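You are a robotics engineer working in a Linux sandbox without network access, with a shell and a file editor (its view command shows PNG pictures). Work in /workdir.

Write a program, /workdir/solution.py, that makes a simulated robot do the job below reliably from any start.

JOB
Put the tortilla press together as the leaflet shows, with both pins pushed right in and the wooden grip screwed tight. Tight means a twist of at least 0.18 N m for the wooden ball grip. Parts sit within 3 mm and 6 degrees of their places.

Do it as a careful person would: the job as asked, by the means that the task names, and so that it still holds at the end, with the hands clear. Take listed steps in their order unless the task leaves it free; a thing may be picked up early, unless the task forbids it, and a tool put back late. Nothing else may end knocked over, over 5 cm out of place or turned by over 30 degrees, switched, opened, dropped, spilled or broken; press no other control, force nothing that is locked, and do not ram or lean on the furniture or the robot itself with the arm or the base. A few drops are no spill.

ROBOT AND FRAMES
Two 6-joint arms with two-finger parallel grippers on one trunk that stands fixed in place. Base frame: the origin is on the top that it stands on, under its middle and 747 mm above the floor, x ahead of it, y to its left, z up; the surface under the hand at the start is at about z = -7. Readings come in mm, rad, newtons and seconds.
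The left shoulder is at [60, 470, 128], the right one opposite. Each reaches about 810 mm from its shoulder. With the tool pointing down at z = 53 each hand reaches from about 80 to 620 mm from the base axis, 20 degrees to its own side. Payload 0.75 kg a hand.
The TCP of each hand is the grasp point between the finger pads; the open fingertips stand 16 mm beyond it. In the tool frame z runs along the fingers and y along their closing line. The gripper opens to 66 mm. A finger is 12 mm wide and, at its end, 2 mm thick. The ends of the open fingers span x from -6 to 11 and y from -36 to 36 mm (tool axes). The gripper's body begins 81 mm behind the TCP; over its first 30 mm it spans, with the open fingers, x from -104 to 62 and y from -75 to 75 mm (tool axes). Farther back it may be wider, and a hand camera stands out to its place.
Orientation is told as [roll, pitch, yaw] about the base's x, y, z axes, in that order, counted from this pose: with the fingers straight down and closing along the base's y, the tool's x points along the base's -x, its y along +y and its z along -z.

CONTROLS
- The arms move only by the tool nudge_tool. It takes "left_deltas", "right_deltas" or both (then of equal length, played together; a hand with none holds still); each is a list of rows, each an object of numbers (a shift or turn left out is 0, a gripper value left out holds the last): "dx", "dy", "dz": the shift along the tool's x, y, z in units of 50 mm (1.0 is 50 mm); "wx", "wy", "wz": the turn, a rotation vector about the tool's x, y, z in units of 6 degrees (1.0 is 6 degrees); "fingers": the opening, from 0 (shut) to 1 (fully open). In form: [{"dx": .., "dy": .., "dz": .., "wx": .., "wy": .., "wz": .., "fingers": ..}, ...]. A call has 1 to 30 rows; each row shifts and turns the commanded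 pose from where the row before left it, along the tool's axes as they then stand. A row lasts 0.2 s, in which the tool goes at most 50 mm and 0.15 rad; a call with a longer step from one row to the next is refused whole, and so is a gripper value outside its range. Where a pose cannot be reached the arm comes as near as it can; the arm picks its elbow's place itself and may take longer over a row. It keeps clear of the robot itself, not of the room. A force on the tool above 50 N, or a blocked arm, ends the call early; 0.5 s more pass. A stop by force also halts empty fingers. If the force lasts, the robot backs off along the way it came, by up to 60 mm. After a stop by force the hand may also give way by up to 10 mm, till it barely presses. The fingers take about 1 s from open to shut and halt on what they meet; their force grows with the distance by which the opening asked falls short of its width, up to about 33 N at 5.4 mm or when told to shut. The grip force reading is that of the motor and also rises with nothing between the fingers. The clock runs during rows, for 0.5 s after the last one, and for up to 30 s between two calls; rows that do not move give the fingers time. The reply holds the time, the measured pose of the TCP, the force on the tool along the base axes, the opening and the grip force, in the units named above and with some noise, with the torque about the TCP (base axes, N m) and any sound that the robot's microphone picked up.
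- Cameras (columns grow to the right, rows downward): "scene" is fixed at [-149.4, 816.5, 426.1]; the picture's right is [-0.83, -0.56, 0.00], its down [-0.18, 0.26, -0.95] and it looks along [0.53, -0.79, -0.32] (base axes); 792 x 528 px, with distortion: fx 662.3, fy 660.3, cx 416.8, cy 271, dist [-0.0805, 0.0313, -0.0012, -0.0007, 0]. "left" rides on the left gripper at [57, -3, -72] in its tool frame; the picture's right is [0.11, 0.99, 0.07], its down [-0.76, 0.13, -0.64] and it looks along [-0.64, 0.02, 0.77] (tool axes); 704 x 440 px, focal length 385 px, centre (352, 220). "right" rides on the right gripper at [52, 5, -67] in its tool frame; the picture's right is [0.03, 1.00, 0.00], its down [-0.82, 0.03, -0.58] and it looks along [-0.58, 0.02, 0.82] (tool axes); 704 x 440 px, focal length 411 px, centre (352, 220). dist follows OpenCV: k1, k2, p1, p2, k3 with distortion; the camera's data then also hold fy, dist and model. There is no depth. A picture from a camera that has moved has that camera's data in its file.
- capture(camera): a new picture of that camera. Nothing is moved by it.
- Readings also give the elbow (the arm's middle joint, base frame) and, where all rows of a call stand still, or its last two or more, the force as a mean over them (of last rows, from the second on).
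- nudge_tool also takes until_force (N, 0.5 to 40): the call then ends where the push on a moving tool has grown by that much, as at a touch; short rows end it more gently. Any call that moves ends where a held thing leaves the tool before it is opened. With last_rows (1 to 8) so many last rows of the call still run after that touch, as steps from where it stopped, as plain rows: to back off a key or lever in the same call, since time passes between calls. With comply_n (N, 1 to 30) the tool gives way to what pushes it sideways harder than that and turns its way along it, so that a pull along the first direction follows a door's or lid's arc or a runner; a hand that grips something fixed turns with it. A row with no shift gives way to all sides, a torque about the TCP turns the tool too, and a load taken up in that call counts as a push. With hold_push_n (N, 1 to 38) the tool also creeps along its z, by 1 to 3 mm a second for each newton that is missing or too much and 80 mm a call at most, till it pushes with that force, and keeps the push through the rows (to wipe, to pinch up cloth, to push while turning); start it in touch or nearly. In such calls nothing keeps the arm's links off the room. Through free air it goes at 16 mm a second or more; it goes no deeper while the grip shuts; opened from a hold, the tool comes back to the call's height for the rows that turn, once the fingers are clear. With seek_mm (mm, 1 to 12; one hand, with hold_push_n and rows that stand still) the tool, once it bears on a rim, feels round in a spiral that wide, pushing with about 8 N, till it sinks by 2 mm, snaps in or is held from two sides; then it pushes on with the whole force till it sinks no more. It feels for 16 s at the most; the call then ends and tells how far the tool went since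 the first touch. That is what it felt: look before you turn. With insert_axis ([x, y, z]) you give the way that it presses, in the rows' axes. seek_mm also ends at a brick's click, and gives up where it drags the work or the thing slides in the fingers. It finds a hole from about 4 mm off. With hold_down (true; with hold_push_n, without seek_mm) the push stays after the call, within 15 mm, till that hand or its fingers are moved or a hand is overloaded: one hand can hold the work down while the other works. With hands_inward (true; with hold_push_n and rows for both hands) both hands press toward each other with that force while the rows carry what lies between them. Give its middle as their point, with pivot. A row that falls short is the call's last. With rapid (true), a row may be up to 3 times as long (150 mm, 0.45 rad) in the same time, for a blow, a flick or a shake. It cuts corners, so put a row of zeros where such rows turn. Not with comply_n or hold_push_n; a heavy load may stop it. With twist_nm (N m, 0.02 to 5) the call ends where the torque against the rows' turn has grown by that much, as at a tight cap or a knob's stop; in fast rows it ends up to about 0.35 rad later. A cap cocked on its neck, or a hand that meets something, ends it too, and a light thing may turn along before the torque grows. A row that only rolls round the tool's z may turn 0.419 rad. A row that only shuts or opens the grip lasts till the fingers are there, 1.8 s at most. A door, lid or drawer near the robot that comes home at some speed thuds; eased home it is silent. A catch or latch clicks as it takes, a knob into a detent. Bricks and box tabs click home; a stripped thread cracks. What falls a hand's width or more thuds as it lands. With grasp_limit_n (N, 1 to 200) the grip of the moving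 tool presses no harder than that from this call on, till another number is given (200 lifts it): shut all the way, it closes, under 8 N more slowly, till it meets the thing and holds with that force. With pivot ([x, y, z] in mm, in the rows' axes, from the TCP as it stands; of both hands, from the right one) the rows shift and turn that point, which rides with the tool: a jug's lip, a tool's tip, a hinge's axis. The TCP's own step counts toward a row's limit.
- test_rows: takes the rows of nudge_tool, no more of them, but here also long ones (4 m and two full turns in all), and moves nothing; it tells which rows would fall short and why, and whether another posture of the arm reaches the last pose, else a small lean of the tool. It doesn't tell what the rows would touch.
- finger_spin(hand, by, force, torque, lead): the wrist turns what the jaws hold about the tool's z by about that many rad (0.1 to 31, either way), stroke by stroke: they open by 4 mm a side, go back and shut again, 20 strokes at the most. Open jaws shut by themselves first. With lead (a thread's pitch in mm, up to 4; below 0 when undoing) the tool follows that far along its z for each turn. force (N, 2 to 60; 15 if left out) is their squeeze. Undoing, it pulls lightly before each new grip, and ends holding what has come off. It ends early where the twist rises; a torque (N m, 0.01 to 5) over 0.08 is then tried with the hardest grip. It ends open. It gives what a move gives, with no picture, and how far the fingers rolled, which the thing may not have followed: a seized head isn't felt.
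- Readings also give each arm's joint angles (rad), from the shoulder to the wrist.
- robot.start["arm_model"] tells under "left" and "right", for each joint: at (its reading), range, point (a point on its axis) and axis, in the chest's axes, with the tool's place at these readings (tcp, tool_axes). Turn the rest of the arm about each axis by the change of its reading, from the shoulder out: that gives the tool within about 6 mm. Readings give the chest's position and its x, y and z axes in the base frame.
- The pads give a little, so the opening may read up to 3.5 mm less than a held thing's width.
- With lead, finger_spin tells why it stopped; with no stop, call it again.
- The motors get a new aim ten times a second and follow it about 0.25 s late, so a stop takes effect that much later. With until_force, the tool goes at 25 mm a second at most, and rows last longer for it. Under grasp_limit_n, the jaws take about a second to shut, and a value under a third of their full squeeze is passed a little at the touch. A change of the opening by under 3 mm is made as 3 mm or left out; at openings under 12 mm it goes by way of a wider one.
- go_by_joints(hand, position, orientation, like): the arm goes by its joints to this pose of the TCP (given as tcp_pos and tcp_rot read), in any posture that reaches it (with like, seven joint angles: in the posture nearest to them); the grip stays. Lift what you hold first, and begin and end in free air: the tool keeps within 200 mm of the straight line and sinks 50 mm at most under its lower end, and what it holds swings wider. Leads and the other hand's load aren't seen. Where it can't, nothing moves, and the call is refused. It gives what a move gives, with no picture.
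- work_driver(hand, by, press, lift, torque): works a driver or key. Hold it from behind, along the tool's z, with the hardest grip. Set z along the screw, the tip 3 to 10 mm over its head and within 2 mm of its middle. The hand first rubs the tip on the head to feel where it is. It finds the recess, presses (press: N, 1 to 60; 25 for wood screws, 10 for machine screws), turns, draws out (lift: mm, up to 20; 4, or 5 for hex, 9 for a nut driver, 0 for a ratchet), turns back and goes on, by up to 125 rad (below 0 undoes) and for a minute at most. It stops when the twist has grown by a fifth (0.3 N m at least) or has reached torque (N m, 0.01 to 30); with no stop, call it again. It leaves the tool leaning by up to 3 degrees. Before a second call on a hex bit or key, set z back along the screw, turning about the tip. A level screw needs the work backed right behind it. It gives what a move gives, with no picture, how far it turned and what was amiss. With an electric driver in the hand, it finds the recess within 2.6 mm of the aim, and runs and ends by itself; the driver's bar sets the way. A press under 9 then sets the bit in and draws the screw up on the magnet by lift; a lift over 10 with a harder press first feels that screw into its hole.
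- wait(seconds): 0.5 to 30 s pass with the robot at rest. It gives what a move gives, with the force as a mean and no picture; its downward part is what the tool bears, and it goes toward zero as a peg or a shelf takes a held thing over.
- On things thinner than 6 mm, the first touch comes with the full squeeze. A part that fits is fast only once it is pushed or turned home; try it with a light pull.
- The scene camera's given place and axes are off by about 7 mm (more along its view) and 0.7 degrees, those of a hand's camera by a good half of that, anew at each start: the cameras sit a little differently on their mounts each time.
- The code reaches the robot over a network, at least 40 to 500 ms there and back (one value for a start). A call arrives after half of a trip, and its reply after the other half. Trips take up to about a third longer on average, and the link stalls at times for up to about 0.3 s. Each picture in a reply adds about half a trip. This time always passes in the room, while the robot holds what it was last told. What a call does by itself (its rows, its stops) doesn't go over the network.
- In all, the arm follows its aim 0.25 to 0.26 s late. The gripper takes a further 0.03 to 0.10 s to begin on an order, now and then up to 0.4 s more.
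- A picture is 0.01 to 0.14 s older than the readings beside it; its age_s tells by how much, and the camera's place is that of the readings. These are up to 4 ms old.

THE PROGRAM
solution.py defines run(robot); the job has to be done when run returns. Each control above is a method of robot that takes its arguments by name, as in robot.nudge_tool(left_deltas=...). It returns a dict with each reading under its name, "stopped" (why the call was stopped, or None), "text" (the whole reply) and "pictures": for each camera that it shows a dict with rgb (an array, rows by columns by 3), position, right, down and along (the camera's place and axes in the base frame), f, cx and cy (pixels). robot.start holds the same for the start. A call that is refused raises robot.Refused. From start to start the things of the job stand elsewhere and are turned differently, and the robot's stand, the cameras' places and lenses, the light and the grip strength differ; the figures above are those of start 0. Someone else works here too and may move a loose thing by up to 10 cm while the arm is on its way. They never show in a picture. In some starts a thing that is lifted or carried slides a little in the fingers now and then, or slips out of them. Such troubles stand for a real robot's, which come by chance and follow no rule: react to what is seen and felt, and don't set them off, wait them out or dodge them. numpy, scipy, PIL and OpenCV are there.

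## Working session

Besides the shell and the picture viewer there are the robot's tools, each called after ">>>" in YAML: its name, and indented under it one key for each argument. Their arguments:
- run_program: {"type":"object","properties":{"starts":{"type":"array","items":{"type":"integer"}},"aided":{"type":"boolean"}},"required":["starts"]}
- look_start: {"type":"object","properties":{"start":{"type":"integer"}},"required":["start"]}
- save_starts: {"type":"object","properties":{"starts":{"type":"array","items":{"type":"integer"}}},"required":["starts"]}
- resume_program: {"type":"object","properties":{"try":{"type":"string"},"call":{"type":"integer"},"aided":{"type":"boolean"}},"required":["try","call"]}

Start 0 reads:
t: 0.0
left_tcp_pos: [394.5, 471.2, 238.1]
left_tcp_rot: [0.002, 0.023, 0.003]
left_ft_force: [0.0, 0.0, -1.2]
left_ft_torque: [-0.01, 0.03, -0.02]
left_opening: 65.9
left_grip_force: 0.0
left_joint angles: [-0.003, -0.066, 0.0, 1.616, -0.002, 1.616, 0.0]
left_elbow: [98.9, 470.0, 431.0]
right_tcp_pos: [377.6, -403.4, 245.3]
right_tcp_rot: [-0.005, 0.019, 0.003]
right_ft_force: [-0.9, 0.5, -0.7]
right_ft_torque: [0.0, -0.01, 0.02]
right_opening: 65.9
right_grip_force: 0.0
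right_joint angles: [0.206, -0.101, 0.0, 1.632, 0.0, 1.632, 0.202]
right_elbow: [88.0, -464.1, 433.0]
chest position: [-0.0, 0.1, 128.0]
chest axes: [[1.0, 0.0004, 0.0], [-0.0004, 1.0, 0.0], [0.0, 0.0, 1.0]]
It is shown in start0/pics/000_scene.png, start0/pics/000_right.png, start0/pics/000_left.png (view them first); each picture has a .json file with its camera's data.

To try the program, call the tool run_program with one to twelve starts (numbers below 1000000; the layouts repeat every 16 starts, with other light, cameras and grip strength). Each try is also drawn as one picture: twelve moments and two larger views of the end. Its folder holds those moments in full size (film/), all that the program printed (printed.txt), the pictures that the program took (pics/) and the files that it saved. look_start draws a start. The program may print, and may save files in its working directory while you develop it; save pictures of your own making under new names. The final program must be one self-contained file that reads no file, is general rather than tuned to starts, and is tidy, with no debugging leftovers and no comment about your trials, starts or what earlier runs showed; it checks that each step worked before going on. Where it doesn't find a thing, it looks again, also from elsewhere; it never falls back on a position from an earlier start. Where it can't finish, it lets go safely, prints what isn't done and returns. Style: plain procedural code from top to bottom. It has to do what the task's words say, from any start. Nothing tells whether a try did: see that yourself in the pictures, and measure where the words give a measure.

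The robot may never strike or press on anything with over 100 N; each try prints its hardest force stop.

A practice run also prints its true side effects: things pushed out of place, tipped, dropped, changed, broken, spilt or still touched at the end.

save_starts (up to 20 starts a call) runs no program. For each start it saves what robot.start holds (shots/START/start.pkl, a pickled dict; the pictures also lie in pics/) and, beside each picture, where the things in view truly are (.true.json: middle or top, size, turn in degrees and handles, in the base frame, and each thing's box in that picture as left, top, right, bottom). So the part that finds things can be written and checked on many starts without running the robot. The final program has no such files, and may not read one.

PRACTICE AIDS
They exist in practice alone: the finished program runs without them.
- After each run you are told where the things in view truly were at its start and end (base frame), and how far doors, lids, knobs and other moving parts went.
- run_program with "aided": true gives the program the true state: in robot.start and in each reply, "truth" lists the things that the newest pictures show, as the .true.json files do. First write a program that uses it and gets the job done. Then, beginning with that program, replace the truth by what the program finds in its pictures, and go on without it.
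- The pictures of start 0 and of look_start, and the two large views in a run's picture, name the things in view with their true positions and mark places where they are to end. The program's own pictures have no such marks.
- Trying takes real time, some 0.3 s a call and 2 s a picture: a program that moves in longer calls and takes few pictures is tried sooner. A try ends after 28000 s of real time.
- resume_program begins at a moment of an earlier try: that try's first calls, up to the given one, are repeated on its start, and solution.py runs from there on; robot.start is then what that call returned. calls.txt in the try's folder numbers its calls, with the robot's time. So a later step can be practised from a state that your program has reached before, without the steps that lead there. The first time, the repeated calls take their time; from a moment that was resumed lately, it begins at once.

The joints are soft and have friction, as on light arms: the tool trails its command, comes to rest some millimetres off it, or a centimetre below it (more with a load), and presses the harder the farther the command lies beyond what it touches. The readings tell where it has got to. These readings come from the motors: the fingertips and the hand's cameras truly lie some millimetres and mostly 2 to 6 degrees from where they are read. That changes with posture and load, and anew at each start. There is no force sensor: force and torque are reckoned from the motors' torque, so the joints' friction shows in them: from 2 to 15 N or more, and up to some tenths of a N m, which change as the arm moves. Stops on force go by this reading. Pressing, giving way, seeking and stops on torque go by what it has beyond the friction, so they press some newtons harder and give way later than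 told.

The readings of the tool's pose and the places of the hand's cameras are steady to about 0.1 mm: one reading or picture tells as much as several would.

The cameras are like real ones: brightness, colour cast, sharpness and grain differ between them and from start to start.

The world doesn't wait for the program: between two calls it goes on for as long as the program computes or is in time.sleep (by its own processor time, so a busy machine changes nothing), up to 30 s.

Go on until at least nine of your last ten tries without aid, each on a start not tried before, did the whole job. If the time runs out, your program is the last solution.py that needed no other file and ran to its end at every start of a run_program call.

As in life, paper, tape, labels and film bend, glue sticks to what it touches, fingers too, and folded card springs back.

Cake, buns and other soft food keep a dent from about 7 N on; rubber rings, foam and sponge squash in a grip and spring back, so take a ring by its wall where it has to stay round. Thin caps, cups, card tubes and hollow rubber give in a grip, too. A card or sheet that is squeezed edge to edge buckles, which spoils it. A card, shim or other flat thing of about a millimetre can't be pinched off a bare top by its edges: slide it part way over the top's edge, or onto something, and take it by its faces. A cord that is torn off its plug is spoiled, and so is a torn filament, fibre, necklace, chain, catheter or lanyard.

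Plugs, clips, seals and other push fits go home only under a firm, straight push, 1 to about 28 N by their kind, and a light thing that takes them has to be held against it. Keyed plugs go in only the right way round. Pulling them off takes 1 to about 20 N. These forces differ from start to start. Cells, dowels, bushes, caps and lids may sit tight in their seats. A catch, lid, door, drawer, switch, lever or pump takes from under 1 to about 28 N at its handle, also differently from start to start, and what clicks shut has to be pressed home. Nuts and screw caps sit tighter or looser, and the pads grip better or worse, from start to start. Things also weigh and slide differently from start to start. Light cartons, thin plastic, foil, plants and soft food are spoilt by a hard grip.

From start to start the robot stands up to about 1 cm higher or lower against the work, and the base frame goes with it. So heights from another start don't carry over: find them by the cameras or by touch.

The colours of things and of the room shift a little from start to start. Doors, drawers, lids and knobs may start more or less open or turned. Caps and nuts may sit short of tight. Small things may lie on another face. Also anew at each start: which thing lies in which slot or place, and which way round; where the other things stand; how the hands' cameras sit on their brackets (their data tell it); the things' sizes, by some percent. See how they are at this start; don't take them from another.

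```bash
cd /workdir; ls -laR . | head -50; cat start0/pics/*.json; nproc; free -g; python3 -V
```

```text
.:
total 16
drwxr-xr-x  4 agent agent 4096 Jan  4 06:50 .
drwxr-xr-x 22 root  root  4096 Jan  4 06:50 ..
drwxr-xr-x  2 agent agent 4096 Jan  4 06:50 pics
drwxr-xr-x  3 agent agent 4096 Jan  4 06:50 start0

./pics:
total 8
drwxr-xr-x 2 agent agent 4096 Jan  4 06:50 .
drwxr-xr-x 4 agent agent 4096 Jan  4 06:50 ..

./start0:
total 12
drwxr-xr-x 3 agent agent 4096 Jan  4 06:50 .
drwxr-xr-x 4 agent agent 4096 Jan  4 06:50 ..
drwxr-xr-x 2 agent agent 4096 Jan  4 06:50 pics

./start0/pics:
total 1252
drwxr-xr-x 2 agent agent   4096 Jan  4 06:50 .
drwxr-xr-x 3 agent agent   4096 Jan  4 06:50 ..
-rw-r--r-- 1 agent agent    196 Jan  1  1970 000_left.json
-rw-r--r-- 1 agent agent 343049 Jan  1  1970 000_left.png
-rw-r--r-- 1 agent agent    197 Jan  1  1970 000_right.json
-rw-r--r-- 1 agent agent 317505 Jan  1  1970 000_right.png
-rw-r--r-- 1 agent agent    276 Jan  1  1970 000_scene.json
-rw-r--r-- 1 agent agent 595284 Jan  1  1970 000_scene.png
{"position": [340.0, 466.3, 311.3], "right": [-0.1179, 0.9911, -0.0618], "down": [0.7748, 0.1307, 0.6186], "along": [0.6212, 0.0251, -0.7833], "f": 384.6, "cx": 352.0, "cy": 220.0, "age_s": 0.027}{"position": [325.2, -397.4, 313.4], "right": [-0.0339, 0.9994, -0.0062], "down": [0.8263, 0.0315, 0.5623], "along": [0.5621, 0.0139, -0.8269], "f": 411.2, "cx": 352.0, "cy": 220.0, "age_s": 0.036}{"position": [-149.4, 816.5, 426.1], "right": [-0.8297, -0.5583, 0.0], "down": [-0.1777, 0.2641, -0.948], "along": [0.5292, -0.7865, -0.3183], "f": 662.3, "cx": 416.8, "cy": 271.0, "fy": 660.3, "dist": [-0.0805, 0.0313, -0.0012, -0.0007, 0], "model": "radial", "age_s": 0.053}2
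               total        used        free      shared  buff/cache   available
Mem:               3           0           3           0           0           3
Swap:              0           0           0
Python 3.13.15
```

View /workdir/start0/pics/000_scene.png

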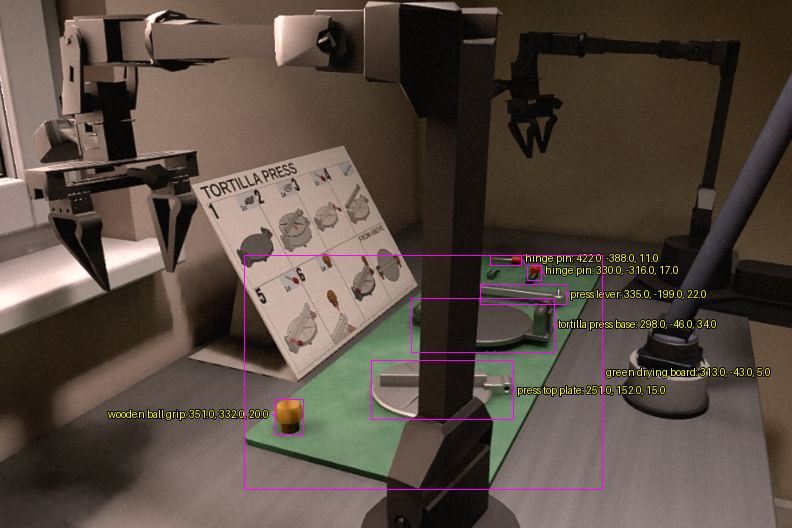

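View /workdir/start0/pics/000_right.png

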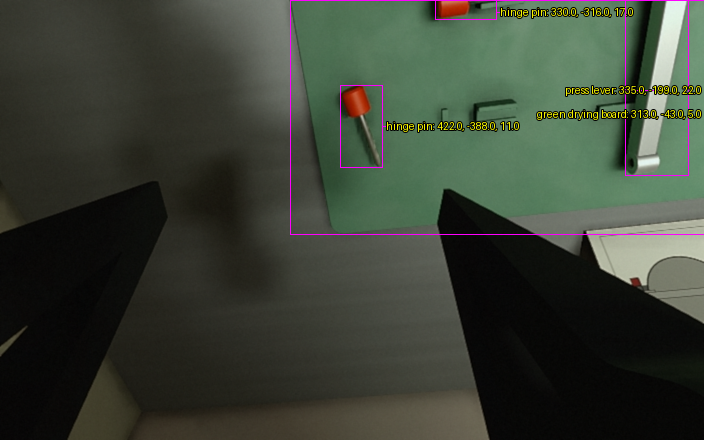

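View /workdir/start0/pics/000_left.png

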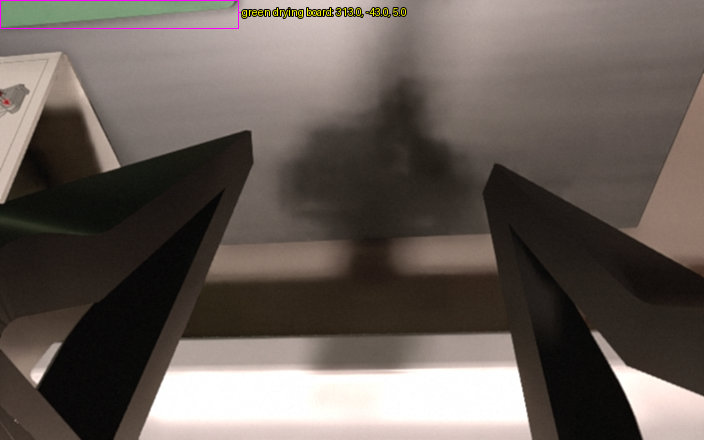

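>>> save_starts:
  starts: [0,1,2,3,4,5,6,7,8,9,10,11,12,13,14,15]

```text
shots/0: start.pkl, pics/000_scene.true.json, pics/000_right.true.json, pics/000_left.true.json
shots/1: start.pkl, pics/000_scene.true.json, pics/000_right.true.json, pics/000_left.true.json
shots/2: start.pkl, pics/000_scene.true.json, pics/000_right.true.json, pics/000_left.true.json
shots/3: start.pkl, pics/000_scene.true.json, pics/000_right.true.json, pics/000_left.true.json
shots/4: start.pkl, pics/000_scene.true.json, pics/000_right.true.json, pics/000_left.true.json
shots/5: start.pkl, pics/000_scene.true.json, pics/000_right.true.json, pics/000_left.true.json
shots/6: start.pkl, pics/000_scene.true.json, pics/000_right.true.json, pics/000_left.true.json
shots/7: start.pkl, pics/000_scene.true.json, pics/000_right.true.json, pics/000_left.true.json
shots/8: start.pkl, pics/000_scene.true.json, pics/000_right.true.json, pics/000_left.true.json
shots/9: start.pkl, pics/000_scene.true.json, pics/000_right.true.json, pics/000_left.true.json
shots/10: start.pkl, pics/000_scene.true.json, pics/000_right.true.json, pics/000_left.true.json
shots/11: start.pkl, pics/000_scene.true.json, pics/000_right.true.json, pics/000_left.true.json
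shots/12: start.pkl, pics/000_scene.true.json, pics/000_right.true.json, pics/000_left.true.json
shots/13: start.pkl, pics/000_scene.true.json, pics/000_right.true.json, pics/000_left.true.json
shots/14: start.pkl, pics/000_scene.true.json, pics/000_right.true.json, pics/000_left.true.json
shots/15: start.pkl, pics/000_scene.true.json, pics/000_right.true.json, pics/000_left.true.json
```

>>> look_start:
  start: 1

```text
t: 0.0
left_tcp_pos: [341.6, 83.2, 222.2]
left_tcp_rot: [0.019, 0.016, -0.01]
left_ft_force: [0.1, 0.2, 0.6]
left_ft_torque: [0.02, 0.01, -0.03]
left_opening: 66.0
left_grip_force: 0.1
left_joint angles: [0.941, 0.466, 0.0, 0.93, 0.002, 1.772, 0.93]
left_elbow: [170.9, 317.8, 368.9]
right_tcp_pos: [377.9, -243.4, 224.4]
right_tcp_rot: [-0.012, 0.016, 0.003]
right_ft_force: [0.4, 1.0, -0.1]
right_ft_torque: [-0.02, -0.03, 0.02]
right_opening: 66.0
right_grip_force: 0.0
right_joint angles: [0.62, 0.119, 0.0, 1.435, -0.002, 1.607, 0.614]
right_elbow: [137.1, -414.9, 418.9]
chest position: [-0.1, 0.0, 127.9]
chest axes: [[1.0, -0.0004, 0.0], [0.0004, 1.0, 0.0], [0.0, 0.0, 1.0]]
pictures: runs/002_start1/pics/000_scene.png, runs/002_start1/pics/000_right.png, runs/002_start1/pics/000_left.png
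```

```bash
cd /workdir; cat shots/0/pics/000_scene.true.json; echo; python3 -c "
import pickle
d=pickle.load(open('shots/0/start.pkl','rb'))
for k,v in d.items():
    if k!='pictures': print(k,v)
for k,v in d['pictures'].items(): print(k,{a:(b if a!='rgb' else b.shape) for a,b in v.items()})
"; ls shots/0/pics; pip list 2>/dev/null
```

```text
{"time_s": 0.0, "things": [{"name": "tortilla press base", "centre": [298.0, -46.0, 34.0], "size": [162.0, 223.0, 62.0], "yaw": -80.0, "tilt": 0, "foot_top_z": [2.0, 65.0], "box": [411, 298, 554, 352]}, {"name": "press top plate", "centre": [251.0, 152.0, 15.0], "size": [158.0, 185.0, 25.0], "yaw": 121.0, "tilt": 0, "foot_top_z": [2.0, 27.0], "box": [371, 360, 513, 419]}, {"name": "hinge pin", "centre": [330.0, -316.0, 17.0], "size": [63.0, 18.0, 18.0], "yaw": -80.0, "tilt": 0, "foot_top_z": [8.0, 26.0], "box": [527, 265, 541, 280]}, {"name": "press lever", "centre": [335.0, -199.0, 22.0], "size": [26.0, 222.0, 25.0], "yaw": 102.0, "tilt": 0, "foot_top_z": [9.0, 34.0], "box": [480, 284, 566, 304]}, {"name": "hinge pin", "centre": [422.0, -388.0, 11.0], "size": [63.0, 18.0, 18.0], "yaw": -157.0, "tilt": 0, "foot_top_z": [2.0, 20.0], "box": [490, 255, 521, 265]}, {"name": "wooden ball grip", "centre": [351.0, 332.0, 20.0], "size": [32.0, 32.0, 36.0], "yaw": -158.0, "tilt": 0, "foot_top_z": [2.0, 38.0], "box": [275, 399, 303, 434]}, {"name": "green drying board", "centre": [313.0, -43.0, 5.0], "size": [800.0, 291.0, 25.0], "yaw": -80.0, "tilt": 0, "foot_top_z": [-7.0, 17.0], "box": [244, 255, 602, 489]}]}
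stopped None
text t: 0.0
left_tcp_pos: [394.5, 471.2, 238.1]
left_tcp_rot: [0.002, 0.023, 0.003]
left_ft_force: [0.0, 0.0, -1.2]
left_ft_torque: [-0.01, 0.03, -0.02]
left_opening: 65.9
left_grip_force: 0.0
left_joint angles: [-0.003, -0.066, 0.0, 1.616, -0.002, 1.616, 0.0]
left_elbow: [98.9, 470.0, 431.0]
right_tcp_pos: [377.6, -403.4, 245.3]
right_tcp_rot: [-0.005, 0.019, 0.003]
right_ft_force: [-0.9, 0.5, -0.7]
right_ft_torque: [0.0, -0.01, 0.02]
right_opening: 65.9
right_grip_force: 0.0
right_joint angles: [0.206, -0.101, 0.0, 1.632, 0.0, 1.632, 0.202]
right_elbow: [88.0, -464.1, 433.0]
chest position: [-0.0, 0.1, 128.0]
chest axes: [[1.0, 0.0004, 0.0], [-0.0004, 1.0, 0.0], [0.0, 0.0, 1.0]]
t 0.0
left_tcp_pos [394.5, 471.2, 238.1]
left_tcp_rot [0.002, 0.023, 0.003]
left_ft_force [0.0, 0.0, -1.2]
left_ft_torque [-0.01, 0.03, -0.02]
left_opening 65.9
left_grip_force 0.0
left_joint angles [-0.003, -0.066, 0.0, 1.616, -0.002, 1.616, 0.0]
left_elbow [98.9, 470.0, 431.0]
right_tcp_pos [377.6, -403.4, 245.3]
right_tcp_rot [-0.005, 0.019, 0.003]
right_ft_force [-0.9, 0.5, -0.7]
right_ft_torque [0.0, -0.01, 0.02]
right_opening 65.9
right_grip_force 0.0
right_joint angles [0.206, -0.101, 0.0, 1.632, 0.0, 1.632, 0.202]
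right_elbow [88.0, -464.1, 433.0]
chest position [-0.0, 0.1, 128.0]
chest axes [[1.0, 0.0004, 0.0], [-0.0004, 1.0, 0.0], [0.0, 0.0, 1.0]]
arm_model {'left': {'at': [-0.00262, -0.0672, 0.0, 1.61583, -0.00122, 1.61565, -0.00035], 'range': [[-3.05433, 3.05433], [-1.81514, 1.22173], [0.0, 0.0], [0.03491, 3.10669], [-3.05433, 3.05433], [-1.8326, 2.19911], [-3.05433, 3.05433]], 'point': [[60.0, 470.0, -48.0], [60.0, 470.0, 0.0], [60.0, 470.0, 0.0], [99.3, 470.1, 303.4], [299.2, 470.6, 307.8], [399.2, 470.9, 310.0], [396.8, 471.0, 205.3]], 'axis': [[0.0, 0.0, -1.0], [-0.0026, 1.0, 0.0], [0.0, 0.0, 0.0], [-0.0026, 1.0, 0.0], [-0.9998, -0.0026, -0.0221], [-0.0027, 1.0, 0.0013], [0.0229, -0.0012, 0.9997]], 'slides': [False, False, False, False, False, False, False], 'tcp': [394.7, 471.1, 110.3], 'tool_axes': [[-0.9998, -0.0032, 0.0221], [-0.0031, 1.0, 0.0013], [-0.0221, 0.0012, -0.9998]]}, 'right': {'at': [0.20665, -0.10193, 0.0, 1.63188, -0.00017, 1.63223, 0.20263], 'range': [[-3.05433, 3.05433], [-1.81514, 1.22173], [0.0, 0.0], [0.03491, 3.10669], [-3.05433, 3.05433], [-1.8326, 2.19911], [-3.05433, 3.05433]], 'point': [[60.0, -470.0, -48.0], [60.0, -470.0, 0.0], [60.0, -470.0, 0.0], [88.1, -464.1, 304.5], [283.7, -423.1, 312.7], [381.5, -402.6, 316.8], [379.4, -403.1, 212.1]], 'axis': [[0.0, 0.0, 1.0], [-0.2052, 0.9787, 0.0], [0.0, 0.0, 0.0], [-0.2052, 0.9787, 0.0], [0.9779, 0.2051, 0.0408], [-0.2052, 0.9787, -0.0002], [-0.0202, -0.0044, -0.9998]], 'slides': [False, False, False, False, False, False, False], 'tcp': [377.5, -403.5, 117.1], 'tool_axes': [[-0.9998, -0.0032, 0.0194], [-0.0033, 1.0, -0.0044], [-0.0194, -0.0044, -0.9998]]}}
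scene {'position': array([-149.4,  816.5,  426.1]), 'right': array([-0.8297, -0.5583,  0.    ]), 'down': array([-0.1777,  0.2641, -0.948 ]), 'along': array([ 0.5292, -0.7865, -0.3183]), 'f': 662.3, 'cx': 416.8, 'cy': 271.0, 'fy': 660.3, 'dist': array([-0.0805,  0.0313, -0.0012, -0.0007,  0.    ]), 'model': 'radial', 'age_s': 0.053, 'rgb': (528, 792, 3)}
right {'position': array([ 325.2, -397.4,  313.4]), 'right': array([-0.0339,  0.9994, -0.0062]), 'down': array([0.8263, 0.0315, 0.5623]), 'along': array([ 0.5621,  0.0139, -0.8269]), 'f': 411.2, 'cx': 352.0, 'cy': 220.0, 'age_s': 0.036, 'rgb': (440, 704, 3)}
left {'position': array([340. , 466.3, 311.3]), 'right': array([-0.1179,  0.9911, -0.0618]), 'down': array([0.7748, 0.1307, 0.6186]), 'along': array([ 0.6212,  0.0251, -0.7833]), 'f': 384.6, 'cx': 352.0, 'cy': 220.0, 'age_s': 0.027, 'rgb': (440, 704, 3)}
000_left.json
000_left.png
000_left.true.json
000_right.json
000_right.png
000_right.true.json
000_scene.json
000_scene.png
000_scene.true.json
```

View /workdir/runs/002_start1/pics/000_scene.png

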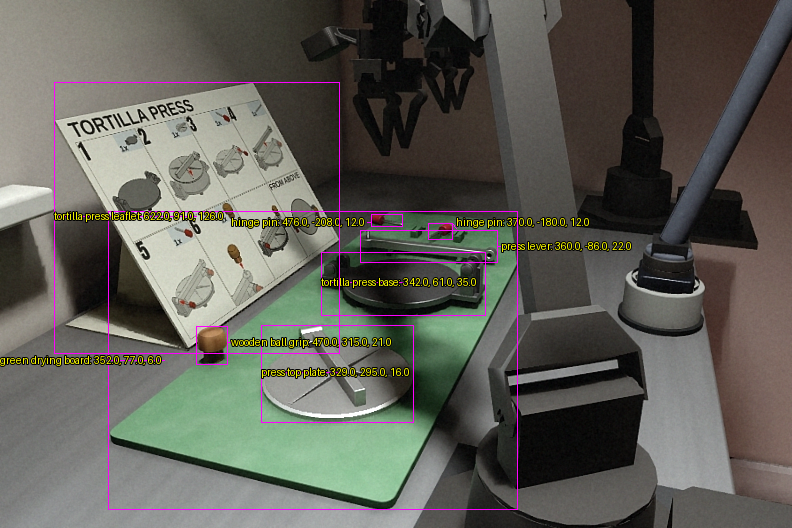

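View /workdir/runs/002_start1/pics/000_left.png

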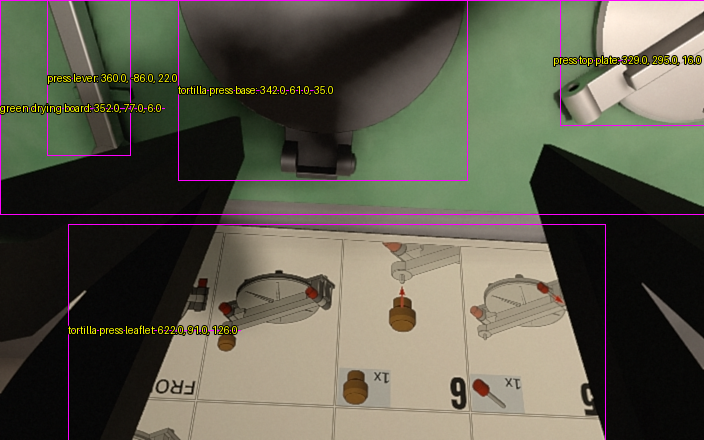

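View /workdir/runs/002_start1/pics/000_right.png

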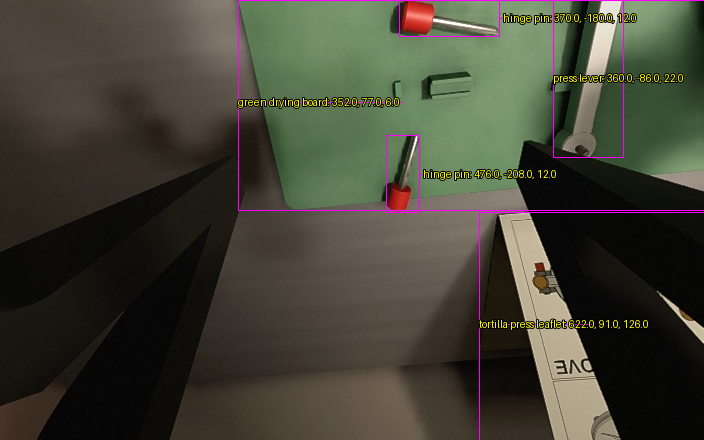

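```bash
cd /workdir; cat > /tmp/a.py <<'E'
import json,pickle,numpy as np,cv2
ims=[]
for s in range(16):
    T={}
    for c in ['scene','left','right']:
        for t in json.load(open(f'shots/{s}/pics/000_{c}.true.json'))['things']:
            T[(t['name'],tuple(t['centre']))]=t
    d=pickle.load(open(f'shots/{s}/start.pkl','rb'))
    print('---',s,d['left_tcp_pos'],d['right_tcp_pos'],d['pictures']['scene']['position'])
    for k in sorted(T):
        t=T[k]; print('  ',t['name'],t['centre'],t['size'],t['yaw'],t['tilt'],t['foot_top_z'],{a:b for a,b in t.items() if a not in('name','centre','size','yaw','tilt','foot_top_z','box')})
    ims.append(d['pictures']['scene']['rgb'][:,:,::-1])
for k in range(4):
    a=ims[4*k:4*k+4]
    cv2.imwrite(f'/tmp/m{k}.png',np.vstack([np.hstack(a[:2]),np.hstack(a[2:])]))
E
python3 /tmp/a.py; python3 -c "
import cv2,scipy,numpy,PIL; print(cv2.__version__,scipy.__version__,numpy.__version__)
import importlib
for m in ['matplotlib','torch','sklearn','numba','mujoco','skimage']:
    try: importlib.import_module(m); print(m,'ok')
    except Exception as e: print(m,'no')
"; which gcc g++ cc
```

```text
--- 0 [394.5, 471.2, 238.1] [377.6, -403.4, 245.3] [-149.4  816.5  426.1]
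   green drying board [313.0, -43.0, 5.0] [800.0, 291.0, 25.0] -80.0 0 [-7.0, 17.0] {}
   hinge pin [330.0, -316.0, 17.0] [63.0, 18.0, 18.0] -80.0 0 [8.0, 26.0] {}
   hinge pin [422.0, -388.0, 11.0] [63.0, 18.0, 18.0] -157.0 0 [2.0, 20.0] {}
   press lever [335.0, -199.0, 22.0] [26.0, 222.0, 25.0] 102.0 0 [9.0, 34.0] {}
   press top plate [251.0, 152.0, 15.0] [158.0, 185.0, 25.0] 121.0 0 [2.0, 27.0] {}
   tortilla press base [298.0, -46.0, 34.0] [162.0, 223.0, 62.0] -80.0 0 [2.0, 65.0] {}
   wooden ball grip [351.0, 332.0, 20.0] [32.0, 32.0, 36.0] -158.0 0 [2.0, 38.0] {}
--- 1 [341.6, 83.2, 222.2] [377.9, -243.4, 224.4] [ 21.8 867.5 373.7]
   green drying board [352.0, 77.0, 6.0] [785.0, 285.0, 24.0] -88.0 0 [-6.0, 18.0] {}
   hinge pin [370.0, -180.0, 12.0] [64.0, 18.0, 18.0] -102.0 0 [3.0, 21.0] {}
   hinge pin [476.0, -208.0, 12.0] [64.0, 18.0, 18.0] -14.0 0 [3.0, 21.0] {}
   press lever [360.0, -86.0, 22.0] [26.0, 224.0, 25.0] -88.0 0 [10.0, 35.0] {}
   press top plate [329.0, 295.0, 16.0] [159.0, 186.0, 25.0] -134.0 0 [3.0, 28.0] {}
   tortilla press base [342.0, 61.0, 35.0] [163.0, 225.0, 63.0] -89.0 0 [3.0, 66.0] {}
   tortilla press leaflet [622.0, 91.0, 126.0] [420.0, 193.0, 265.0] -88.0 0 [-6.0, 259.0] {}
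   wooden ball grip [470.0, 315.0, 21.0] [32.0, 32.0, 36.0] 127.0 0 [3.0, 39.0] {}
--- 2 [393.8, 468.6, 201.4] [267.0, -377.9, 352.1] [-417.5 1100.2  570.2]
   hinge pin [173.0, -305.0, 17.0] [65.0, 18.0, 18.0] 46.0 11 [6.0, 28.0] {}
   hinge pin [313.0, -302.0, 17.0] [65.0, 18.0, 18.0] -2.0 11 [6.0, 28.0] {}
   press lever [256.0, -132.0, 26.0] [26.0, 227.0, 25.0] -62.0 4 [7.0, 44.0] {}
   press top plate [318.0, 270.0, 21.0] [161.0, 188.0, 25.0] 157.0 0 [8.0, 33.0] {}
   tortilla press base [255.0, 41.0, 40.0] [165.0, 228.0, 64.0] -100.0 0 [8.0, 72.0] {}
   wooden ball grip [414.0, 377.0, 26.0] [32.0, 32.0, 36.0] -169.0 0 [8.0, 44.0] {}
--- 3 [395.1, 470.0, 250.5] [360.4, -352.4, 258.3] [204.7 941.2 467.8]
   hinge pin [232.0, -181.0, 16.0] [67.0, 19.0, 19.0] 133.0 11 [5.0, 28.0] {}
   hinge pin [335.0, -258.0, 16.0] [67.0, 19.0, 19.0] -49.0 11 [5.0, 28.0] {}
   press lever [280.0, -108.0, 25.0] [27.0, 237.0, 27.0] -123.0 3 [7.0, 44.0] {}
   press top plate [347.0, 230.0, 20.0] [169.0, 197.0, 26.0] -166.0 0 [7.0, 34.0] {}
   tortilla press base [298.0, 19.0, 40.0] [173.0, 238.0, 67.0] -122.0 0 [7.0, 74.0] {}
   tortilla press leaflet [579.0, -2.0, 130.0] [420.0, 193.0, 265.0] -106.0 0 [-3.0, 263.0] {}
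   wooden ball grip [472.0, 235.0, 26.0] [34.0, 34.0, 38.0] 23.0 0 [7.0, 45.0] {}
--- 4 [350.5, 36.4, 228.1] [312.0, -279.4, 305.9] [-781.2 1271.4  492.2]
   green drying board [320.0, 64.0, 11.0] [817.0, 290.0, 24.0] -90.0 0 [-1.0, 23.0] {}
   hinge pin [310.0, -323.0, 18.0] [68.0, 19.0, 19.0] 162.0 11 [6.0, 29.0] {}
   hinge pin [335.0, -251.0, 18.0] [68.0, 19.0, 19.0] -156.0 79 [6.0, 29.0] {}
   press lever [328.0, -120.0, 28.0] [28.0, 240.0, 27.0] 93.0 0 [15.0, 42.0] {}
   press top plate [385.0, 271.0, 22.0] [171.0, 200.0, 27.0] -33.0 0 [8.0, 35.0] {}
   tortilla press base [314.0, 49.0, 42.0] [175.0, 241.0, 67.0] -98.0 0 [8.0, 76.0] {}
   tortilla press leaflet [593.0, 85.0, 131.0] [420.0, 193.0, 265.0] -89.0 0 [-1.0, 264.0] {}
   wooden ball grip [425.0, 436.0, 27.0] [34.0, 34.0, 38.0] -163.0 0 [8.0, 47.0] {}
--- 5 [393.9, 467.9, 201.5] [327.0, -463.7, 339.2] [-432.1  541.8  579.4]
   hinge pin [282.0, -333.0, 15.0] [62.0, 18.0, 18.0] -10.0 11 [5.0, 25.0] {}
   hinge pin [415.0, -385.0, 15.0] [62.0, 18.0, 18.0] 49.0 13 [5.0, 26.0] {}
   press lever [307.0, -218.0, 25.0] [25.0, 219.0, 25.0] 109.0 0 [13.0, 38.0] {}
   press top plate [214.0, 124.0, 19.0] [156.0, 182.0, 24.0] -81.0 0 [6.0, 31.0] {}
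   tortilla press base [249.0, -53.0, 37.0] [160.0, 220.0, 62.0] -72.0 0 [6.0, 68.0] {}
4.12.0 1.16.1 2.3.5
matplotlib no
torch no
sklearn no
numba no
mujoco ok
skimage noTraceback (most recent call last):
  File "/tmp/a.py", line 11, in <module>
    t=T[k]; print('  ',t['name'],t['centre'],t['size'],t['yaw'],t['tilt'],t['foot_top_z'],{a:b for a,b in t.items() if a not in('name','centre','size','yaw','tilt','foot_top_z','box')})
                                             ~^^^^^^^^
KeyError: 'size'
which: no gcc in (/usr/local/sbin:/usr/local/bin:/usr/sbin:/usr/bin:/sbin:/bin)
which: no g++ in (/usr/local/sbin:/usr/local/bin:/usr/sbin:/usr/bin:/sbin:/bin)
which: no cc in (/usr/local/sbin:/usr/local/bin:/usr/sbin:/usr/bin:/sbin:/bin)
```

View /tmp/m0.png

```text
The path /tmp/m0.png does not exist. Please provide a valid path.
```

```bash
cd /workdir; cat > /tmp/a.py <<'E'
import json,pickle,numpy as np,cv2
ims=[]
for s in range(16):
    T={}
    for c in ['scene','left','right']:
        for t in json.load(open(f'shots/{s}/pics/000_{c}.true.json'))['things']:
            T[(t['name'],tuple(t.get('centre',[0])))]=t
    d=pickle.load(open(f'shots/{s}/start.pkl','rb'))
    if s>4:
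      print('---',s,d['left_tcp_pos'],d['right_tcp_pos'],d['pictures']['scene']['position'])
      for k in sorted(T):
        t=T[k]; print('  ',*[b for a,b in t.items() if a!='box'])
    ims.append(d['pictures']['scene']['rgb'][:,:,::-1])
for k in range(4):
    a=ims[4*k:4*k+4]
    cv2.imwrite(f'/tmp/m{k}.png',np.vstack([np.hstack(a[:2]),np.hstack(a[2:])]))
E
python3 /tmp/a.py | sed 's/\.0//g; s/, / /g'
```

```text
--- 5 [393.9 467.9 201.5] [327 -463.7 339.2] [-432.1  541.8  579.4]
   hinge pin [282 -333 15] [62 18 18] -10 11 [5 25]
   hinge pin [415 -385 15] [62 18 18] 49 13 [5 26]
   press lever [307 -218 25] [25 219 25] 109 0 [13 38]
   press top plate [214 124 19] [156 182 24] -81 0 [6 31]
   tortilla press base [249 -53 37] [160 220 62] -72 0 [6 68]
   window sash [610 599 572] [[498 720 572]] turns [0 0 1] [632 332 572] 0 [0 80]
   wooden ball grip [205 316 24] [31 31 35] 22 0 [6 42]
--- 6 [348 54.2 224.1] [339.3 -243.5 258.2] [-160.5  813.9  375.8]
   green drying board [333 81 8] [837 295 25] -89 0 [-5 20]
   hinge pin [311 -198 25] [66 18 18] 22 22 [4 46]
   hinge pin [427 -195 14] [66 18 18] -114 20 [2 26]
   press lever [369 -94 25] [27 231 26] -100 0 [12 38]
   press top plate [384 275 18] [164 192 26] -81 0 [5 31]
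   tortilla press base [321 101 37] [169 232 65] -77 0 [5 70]
   tortilla press leaflet [600 113 128] [420 193 265] -90 0 [-5 260]
   wooden ball grip [319 429 23] [33 33 37] -123 0 [5 42]
--- 7 [396.5 468.8 301.9] [298.8 -293 308.6] [-1492.7  1876.8  1246.6]
   green drying board [319 -28 6] [782 300 25] -77 0 [-6 19]
   hinge pin [389 -361 13] [69 19 19] 44 0 [4 23]
   hinge pin [467 -354 13] [69 19 19] 98 0 [4 23]
   press lever [407 -179 24] [28 242 27] 119 3 [3 44]
   press top plate [271 190 17] [172 201 27] -125 0 [4 31]
   tortilla press base [314 -23 38] [176 243 68] -80 0 [4 72]
   window sash [660 652 569] [[546 771 569]] turns [0 0 1] [687 385 569] 0 [0 80]
   wooden ball grip [266 430 13] [34 34 39] 171 174 [-9 35]
--- 8 [287.4 22.7 222.1] [358.6 -260.9 223.3] [157.  875.2 372.2]
   green drying board [333 22 6] [837 282 25] -92 0 [-6 18]
   hinge pin [262 -189 12] [62 18 18] 39 0 [3 21]
   hinge pin [386 -318 12] [62 18 18] -153 0 [3 21]
   press lever [339 -143 22] [25 219 25] -96 0 [10 34]
   press top plate [355 254 15] [156 182 24] 113 0 [3 28]
   tortilla press base [327 37 34] [160 220 61] -104 0 [3 65]
   tortilla press leaflet [602 110 126] [420 193 265] -91 0 [-6 259]
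   wooden ball grip [410 366 21] [31 31 35] -96 0 [3 38]
--- 9 [394.2 470 201.9] [276.3 -405.7 325.3] [-408.5  577.4  520.4]
   hinge pin [341 -282 18] [63 18 18] -8 0 [9 27]
   hinge pin [391 -363 18] [63 18 18] 20 0 [9 27]
   press lever [319 -216 28] [26 222 25] 103 0 [16 41]
   press top plate [243 132 21] [158 185 25] -118 0 [9 34]
   tortilla press base [274 -59 40] [162 223 62] -93 0 [9 72]
   wooden ball grip [147 276 27] [32 32 36] 23 0 [9 45]
--- 10 [340.7 91.9 229.7] [275.3 -223 312.9] [-173.7 1155.4  399.5]
   green drying board [345 62 12] [793 290 25] -93 0 [0 25]
   hinge pin [355 -264 19] [66 19 19] 95 92 [9 29]
   hinge pin [397 -254 19] [66 19 19] 84 79 [8 30]
   press lever [358 -130 27] [27 234 26] -99 2 [9 44]
   press top plate [343 280 23] [166 194 26] -152 0 [9 36]
   tortilla press base [338 78 42] [170 235 66] -89 0 [10 75]
   tortilla press leaflet [612 60 132] [420 193 265] -92 0 [0 265]
   wooden ball grip [443 403 28] [33 33 37] -9 0 [10 47]
--- 11 [395 468.8 244.4] [277.3 -419.9 250.9] [ -44.5 1596.2  731.7]
   hinge pin [224 -220 11] [67 19 19] -110 11 [0 23]
   hinge pin [295 -318 12] [67 19 19] 117 40 [-2 25]
   press lever [244 -141 22] [27 237 27] -106 0 [9 35]
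   press top plate [302 226 15] [168 197 26] 69 0 [2 29]
   tortilla press base [288 -23 35] [173 238 67] 66 0 [2 69]
   wooden ball grip [442 427 12] [34 34 38] 9 0 [-7 31]
--- 12 [394.1 469.7 201.5] [311.9 -430.8 323.4] [-789.1 1150.3  864.7]
   hinge pin [288 -336 15] [66 18 18] -176 11 [4 26]
   hinge pin [344 -275 16] [66 18 18] 23 15 [4 27]
   press lever [412 -130 19] [27 231 26] -8 0 [6 32]
   press top plate [355 244 19] [164 192 26] -6 0 [6 32]
   tortilla press base [275 -2 39] [168 232 65] 5 0 [6 71]
   wooden ball grip [293 379 25] [33 33 37] -1 0 [6 43]
--- 13 [345.4 73.7 245.8] [322 -267.6 297] [-510.4  869.5  674.5]
   green drying board [338 58 6] [819 283 25] -91 0 [-7 18]
   hinge pin [321 -252 12] [63 18 18] 20 19 [1 23]
   hinge pin [412 -283 12] [63 18 18] 66 11 [1 22]
   press lever [344 -106 22] [26 222 25] 85 0 [10 35]
   press top plate [335 297 15] [158 184 25] -128 0 [3 28]
   tortilla press base [325 74 34] [162 223 62] -82 0 [3 65]
   tortilla press leaflet [609 56 126] [420 193 265] -90 0 [-7 259]
   wooden ball grip [393 427 21] [32 32 35] 179 0 [3 39]
--- 14 [396 469.2 280.9] [340.1 -316.9 286.7] [-59.6 904.7 511.5]
   hinge pin [298 -248 10] [67 19 19] 18 0 [1 20]
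   hinge pin [372 -312 10] [67 19 19] 133 0 [1 20]
   press lever [348 -127 21] [27 235 26] -97 0 [8 34]
   press top plate [406 203 14] [167 195 26] 43 0 [1 27]
   tortilla press base [316 -7 34] [171 236 66] -104 0 [1 67]
   wooden ball grip [463 497 10] [33 33 38] -117 174 [-11 31]
--- 15 [394.7 472.1 243.3] [320.1 -373.5 251.2] [-359.7  705.9  399. ]
   green drying board [272 -77 6] [830 286 24] -80 0 [-6 18]
   hinge pin [335 -366 12] [61 17 17] -136 0 [3 21]
   hinge pin [420 -307 12] [61 17 17] -25 0 [3 21]
   press lever [289 -224 20] [25 215 24] -90 2 [3 36]
   press top plate [242 160 15] [153 179 24] 116 0 [3 27]
   tortilla press base [248 -79 34] [157 216 60] -61 0 [3 64]
   tortilla press leaflet [539 -40 127] [420 193 265] -79 0 [-6 259]
   window sash [653 548 569] [[545 673 569]] turns [0 0 1] [666 281 569] 0 [0 80]
```

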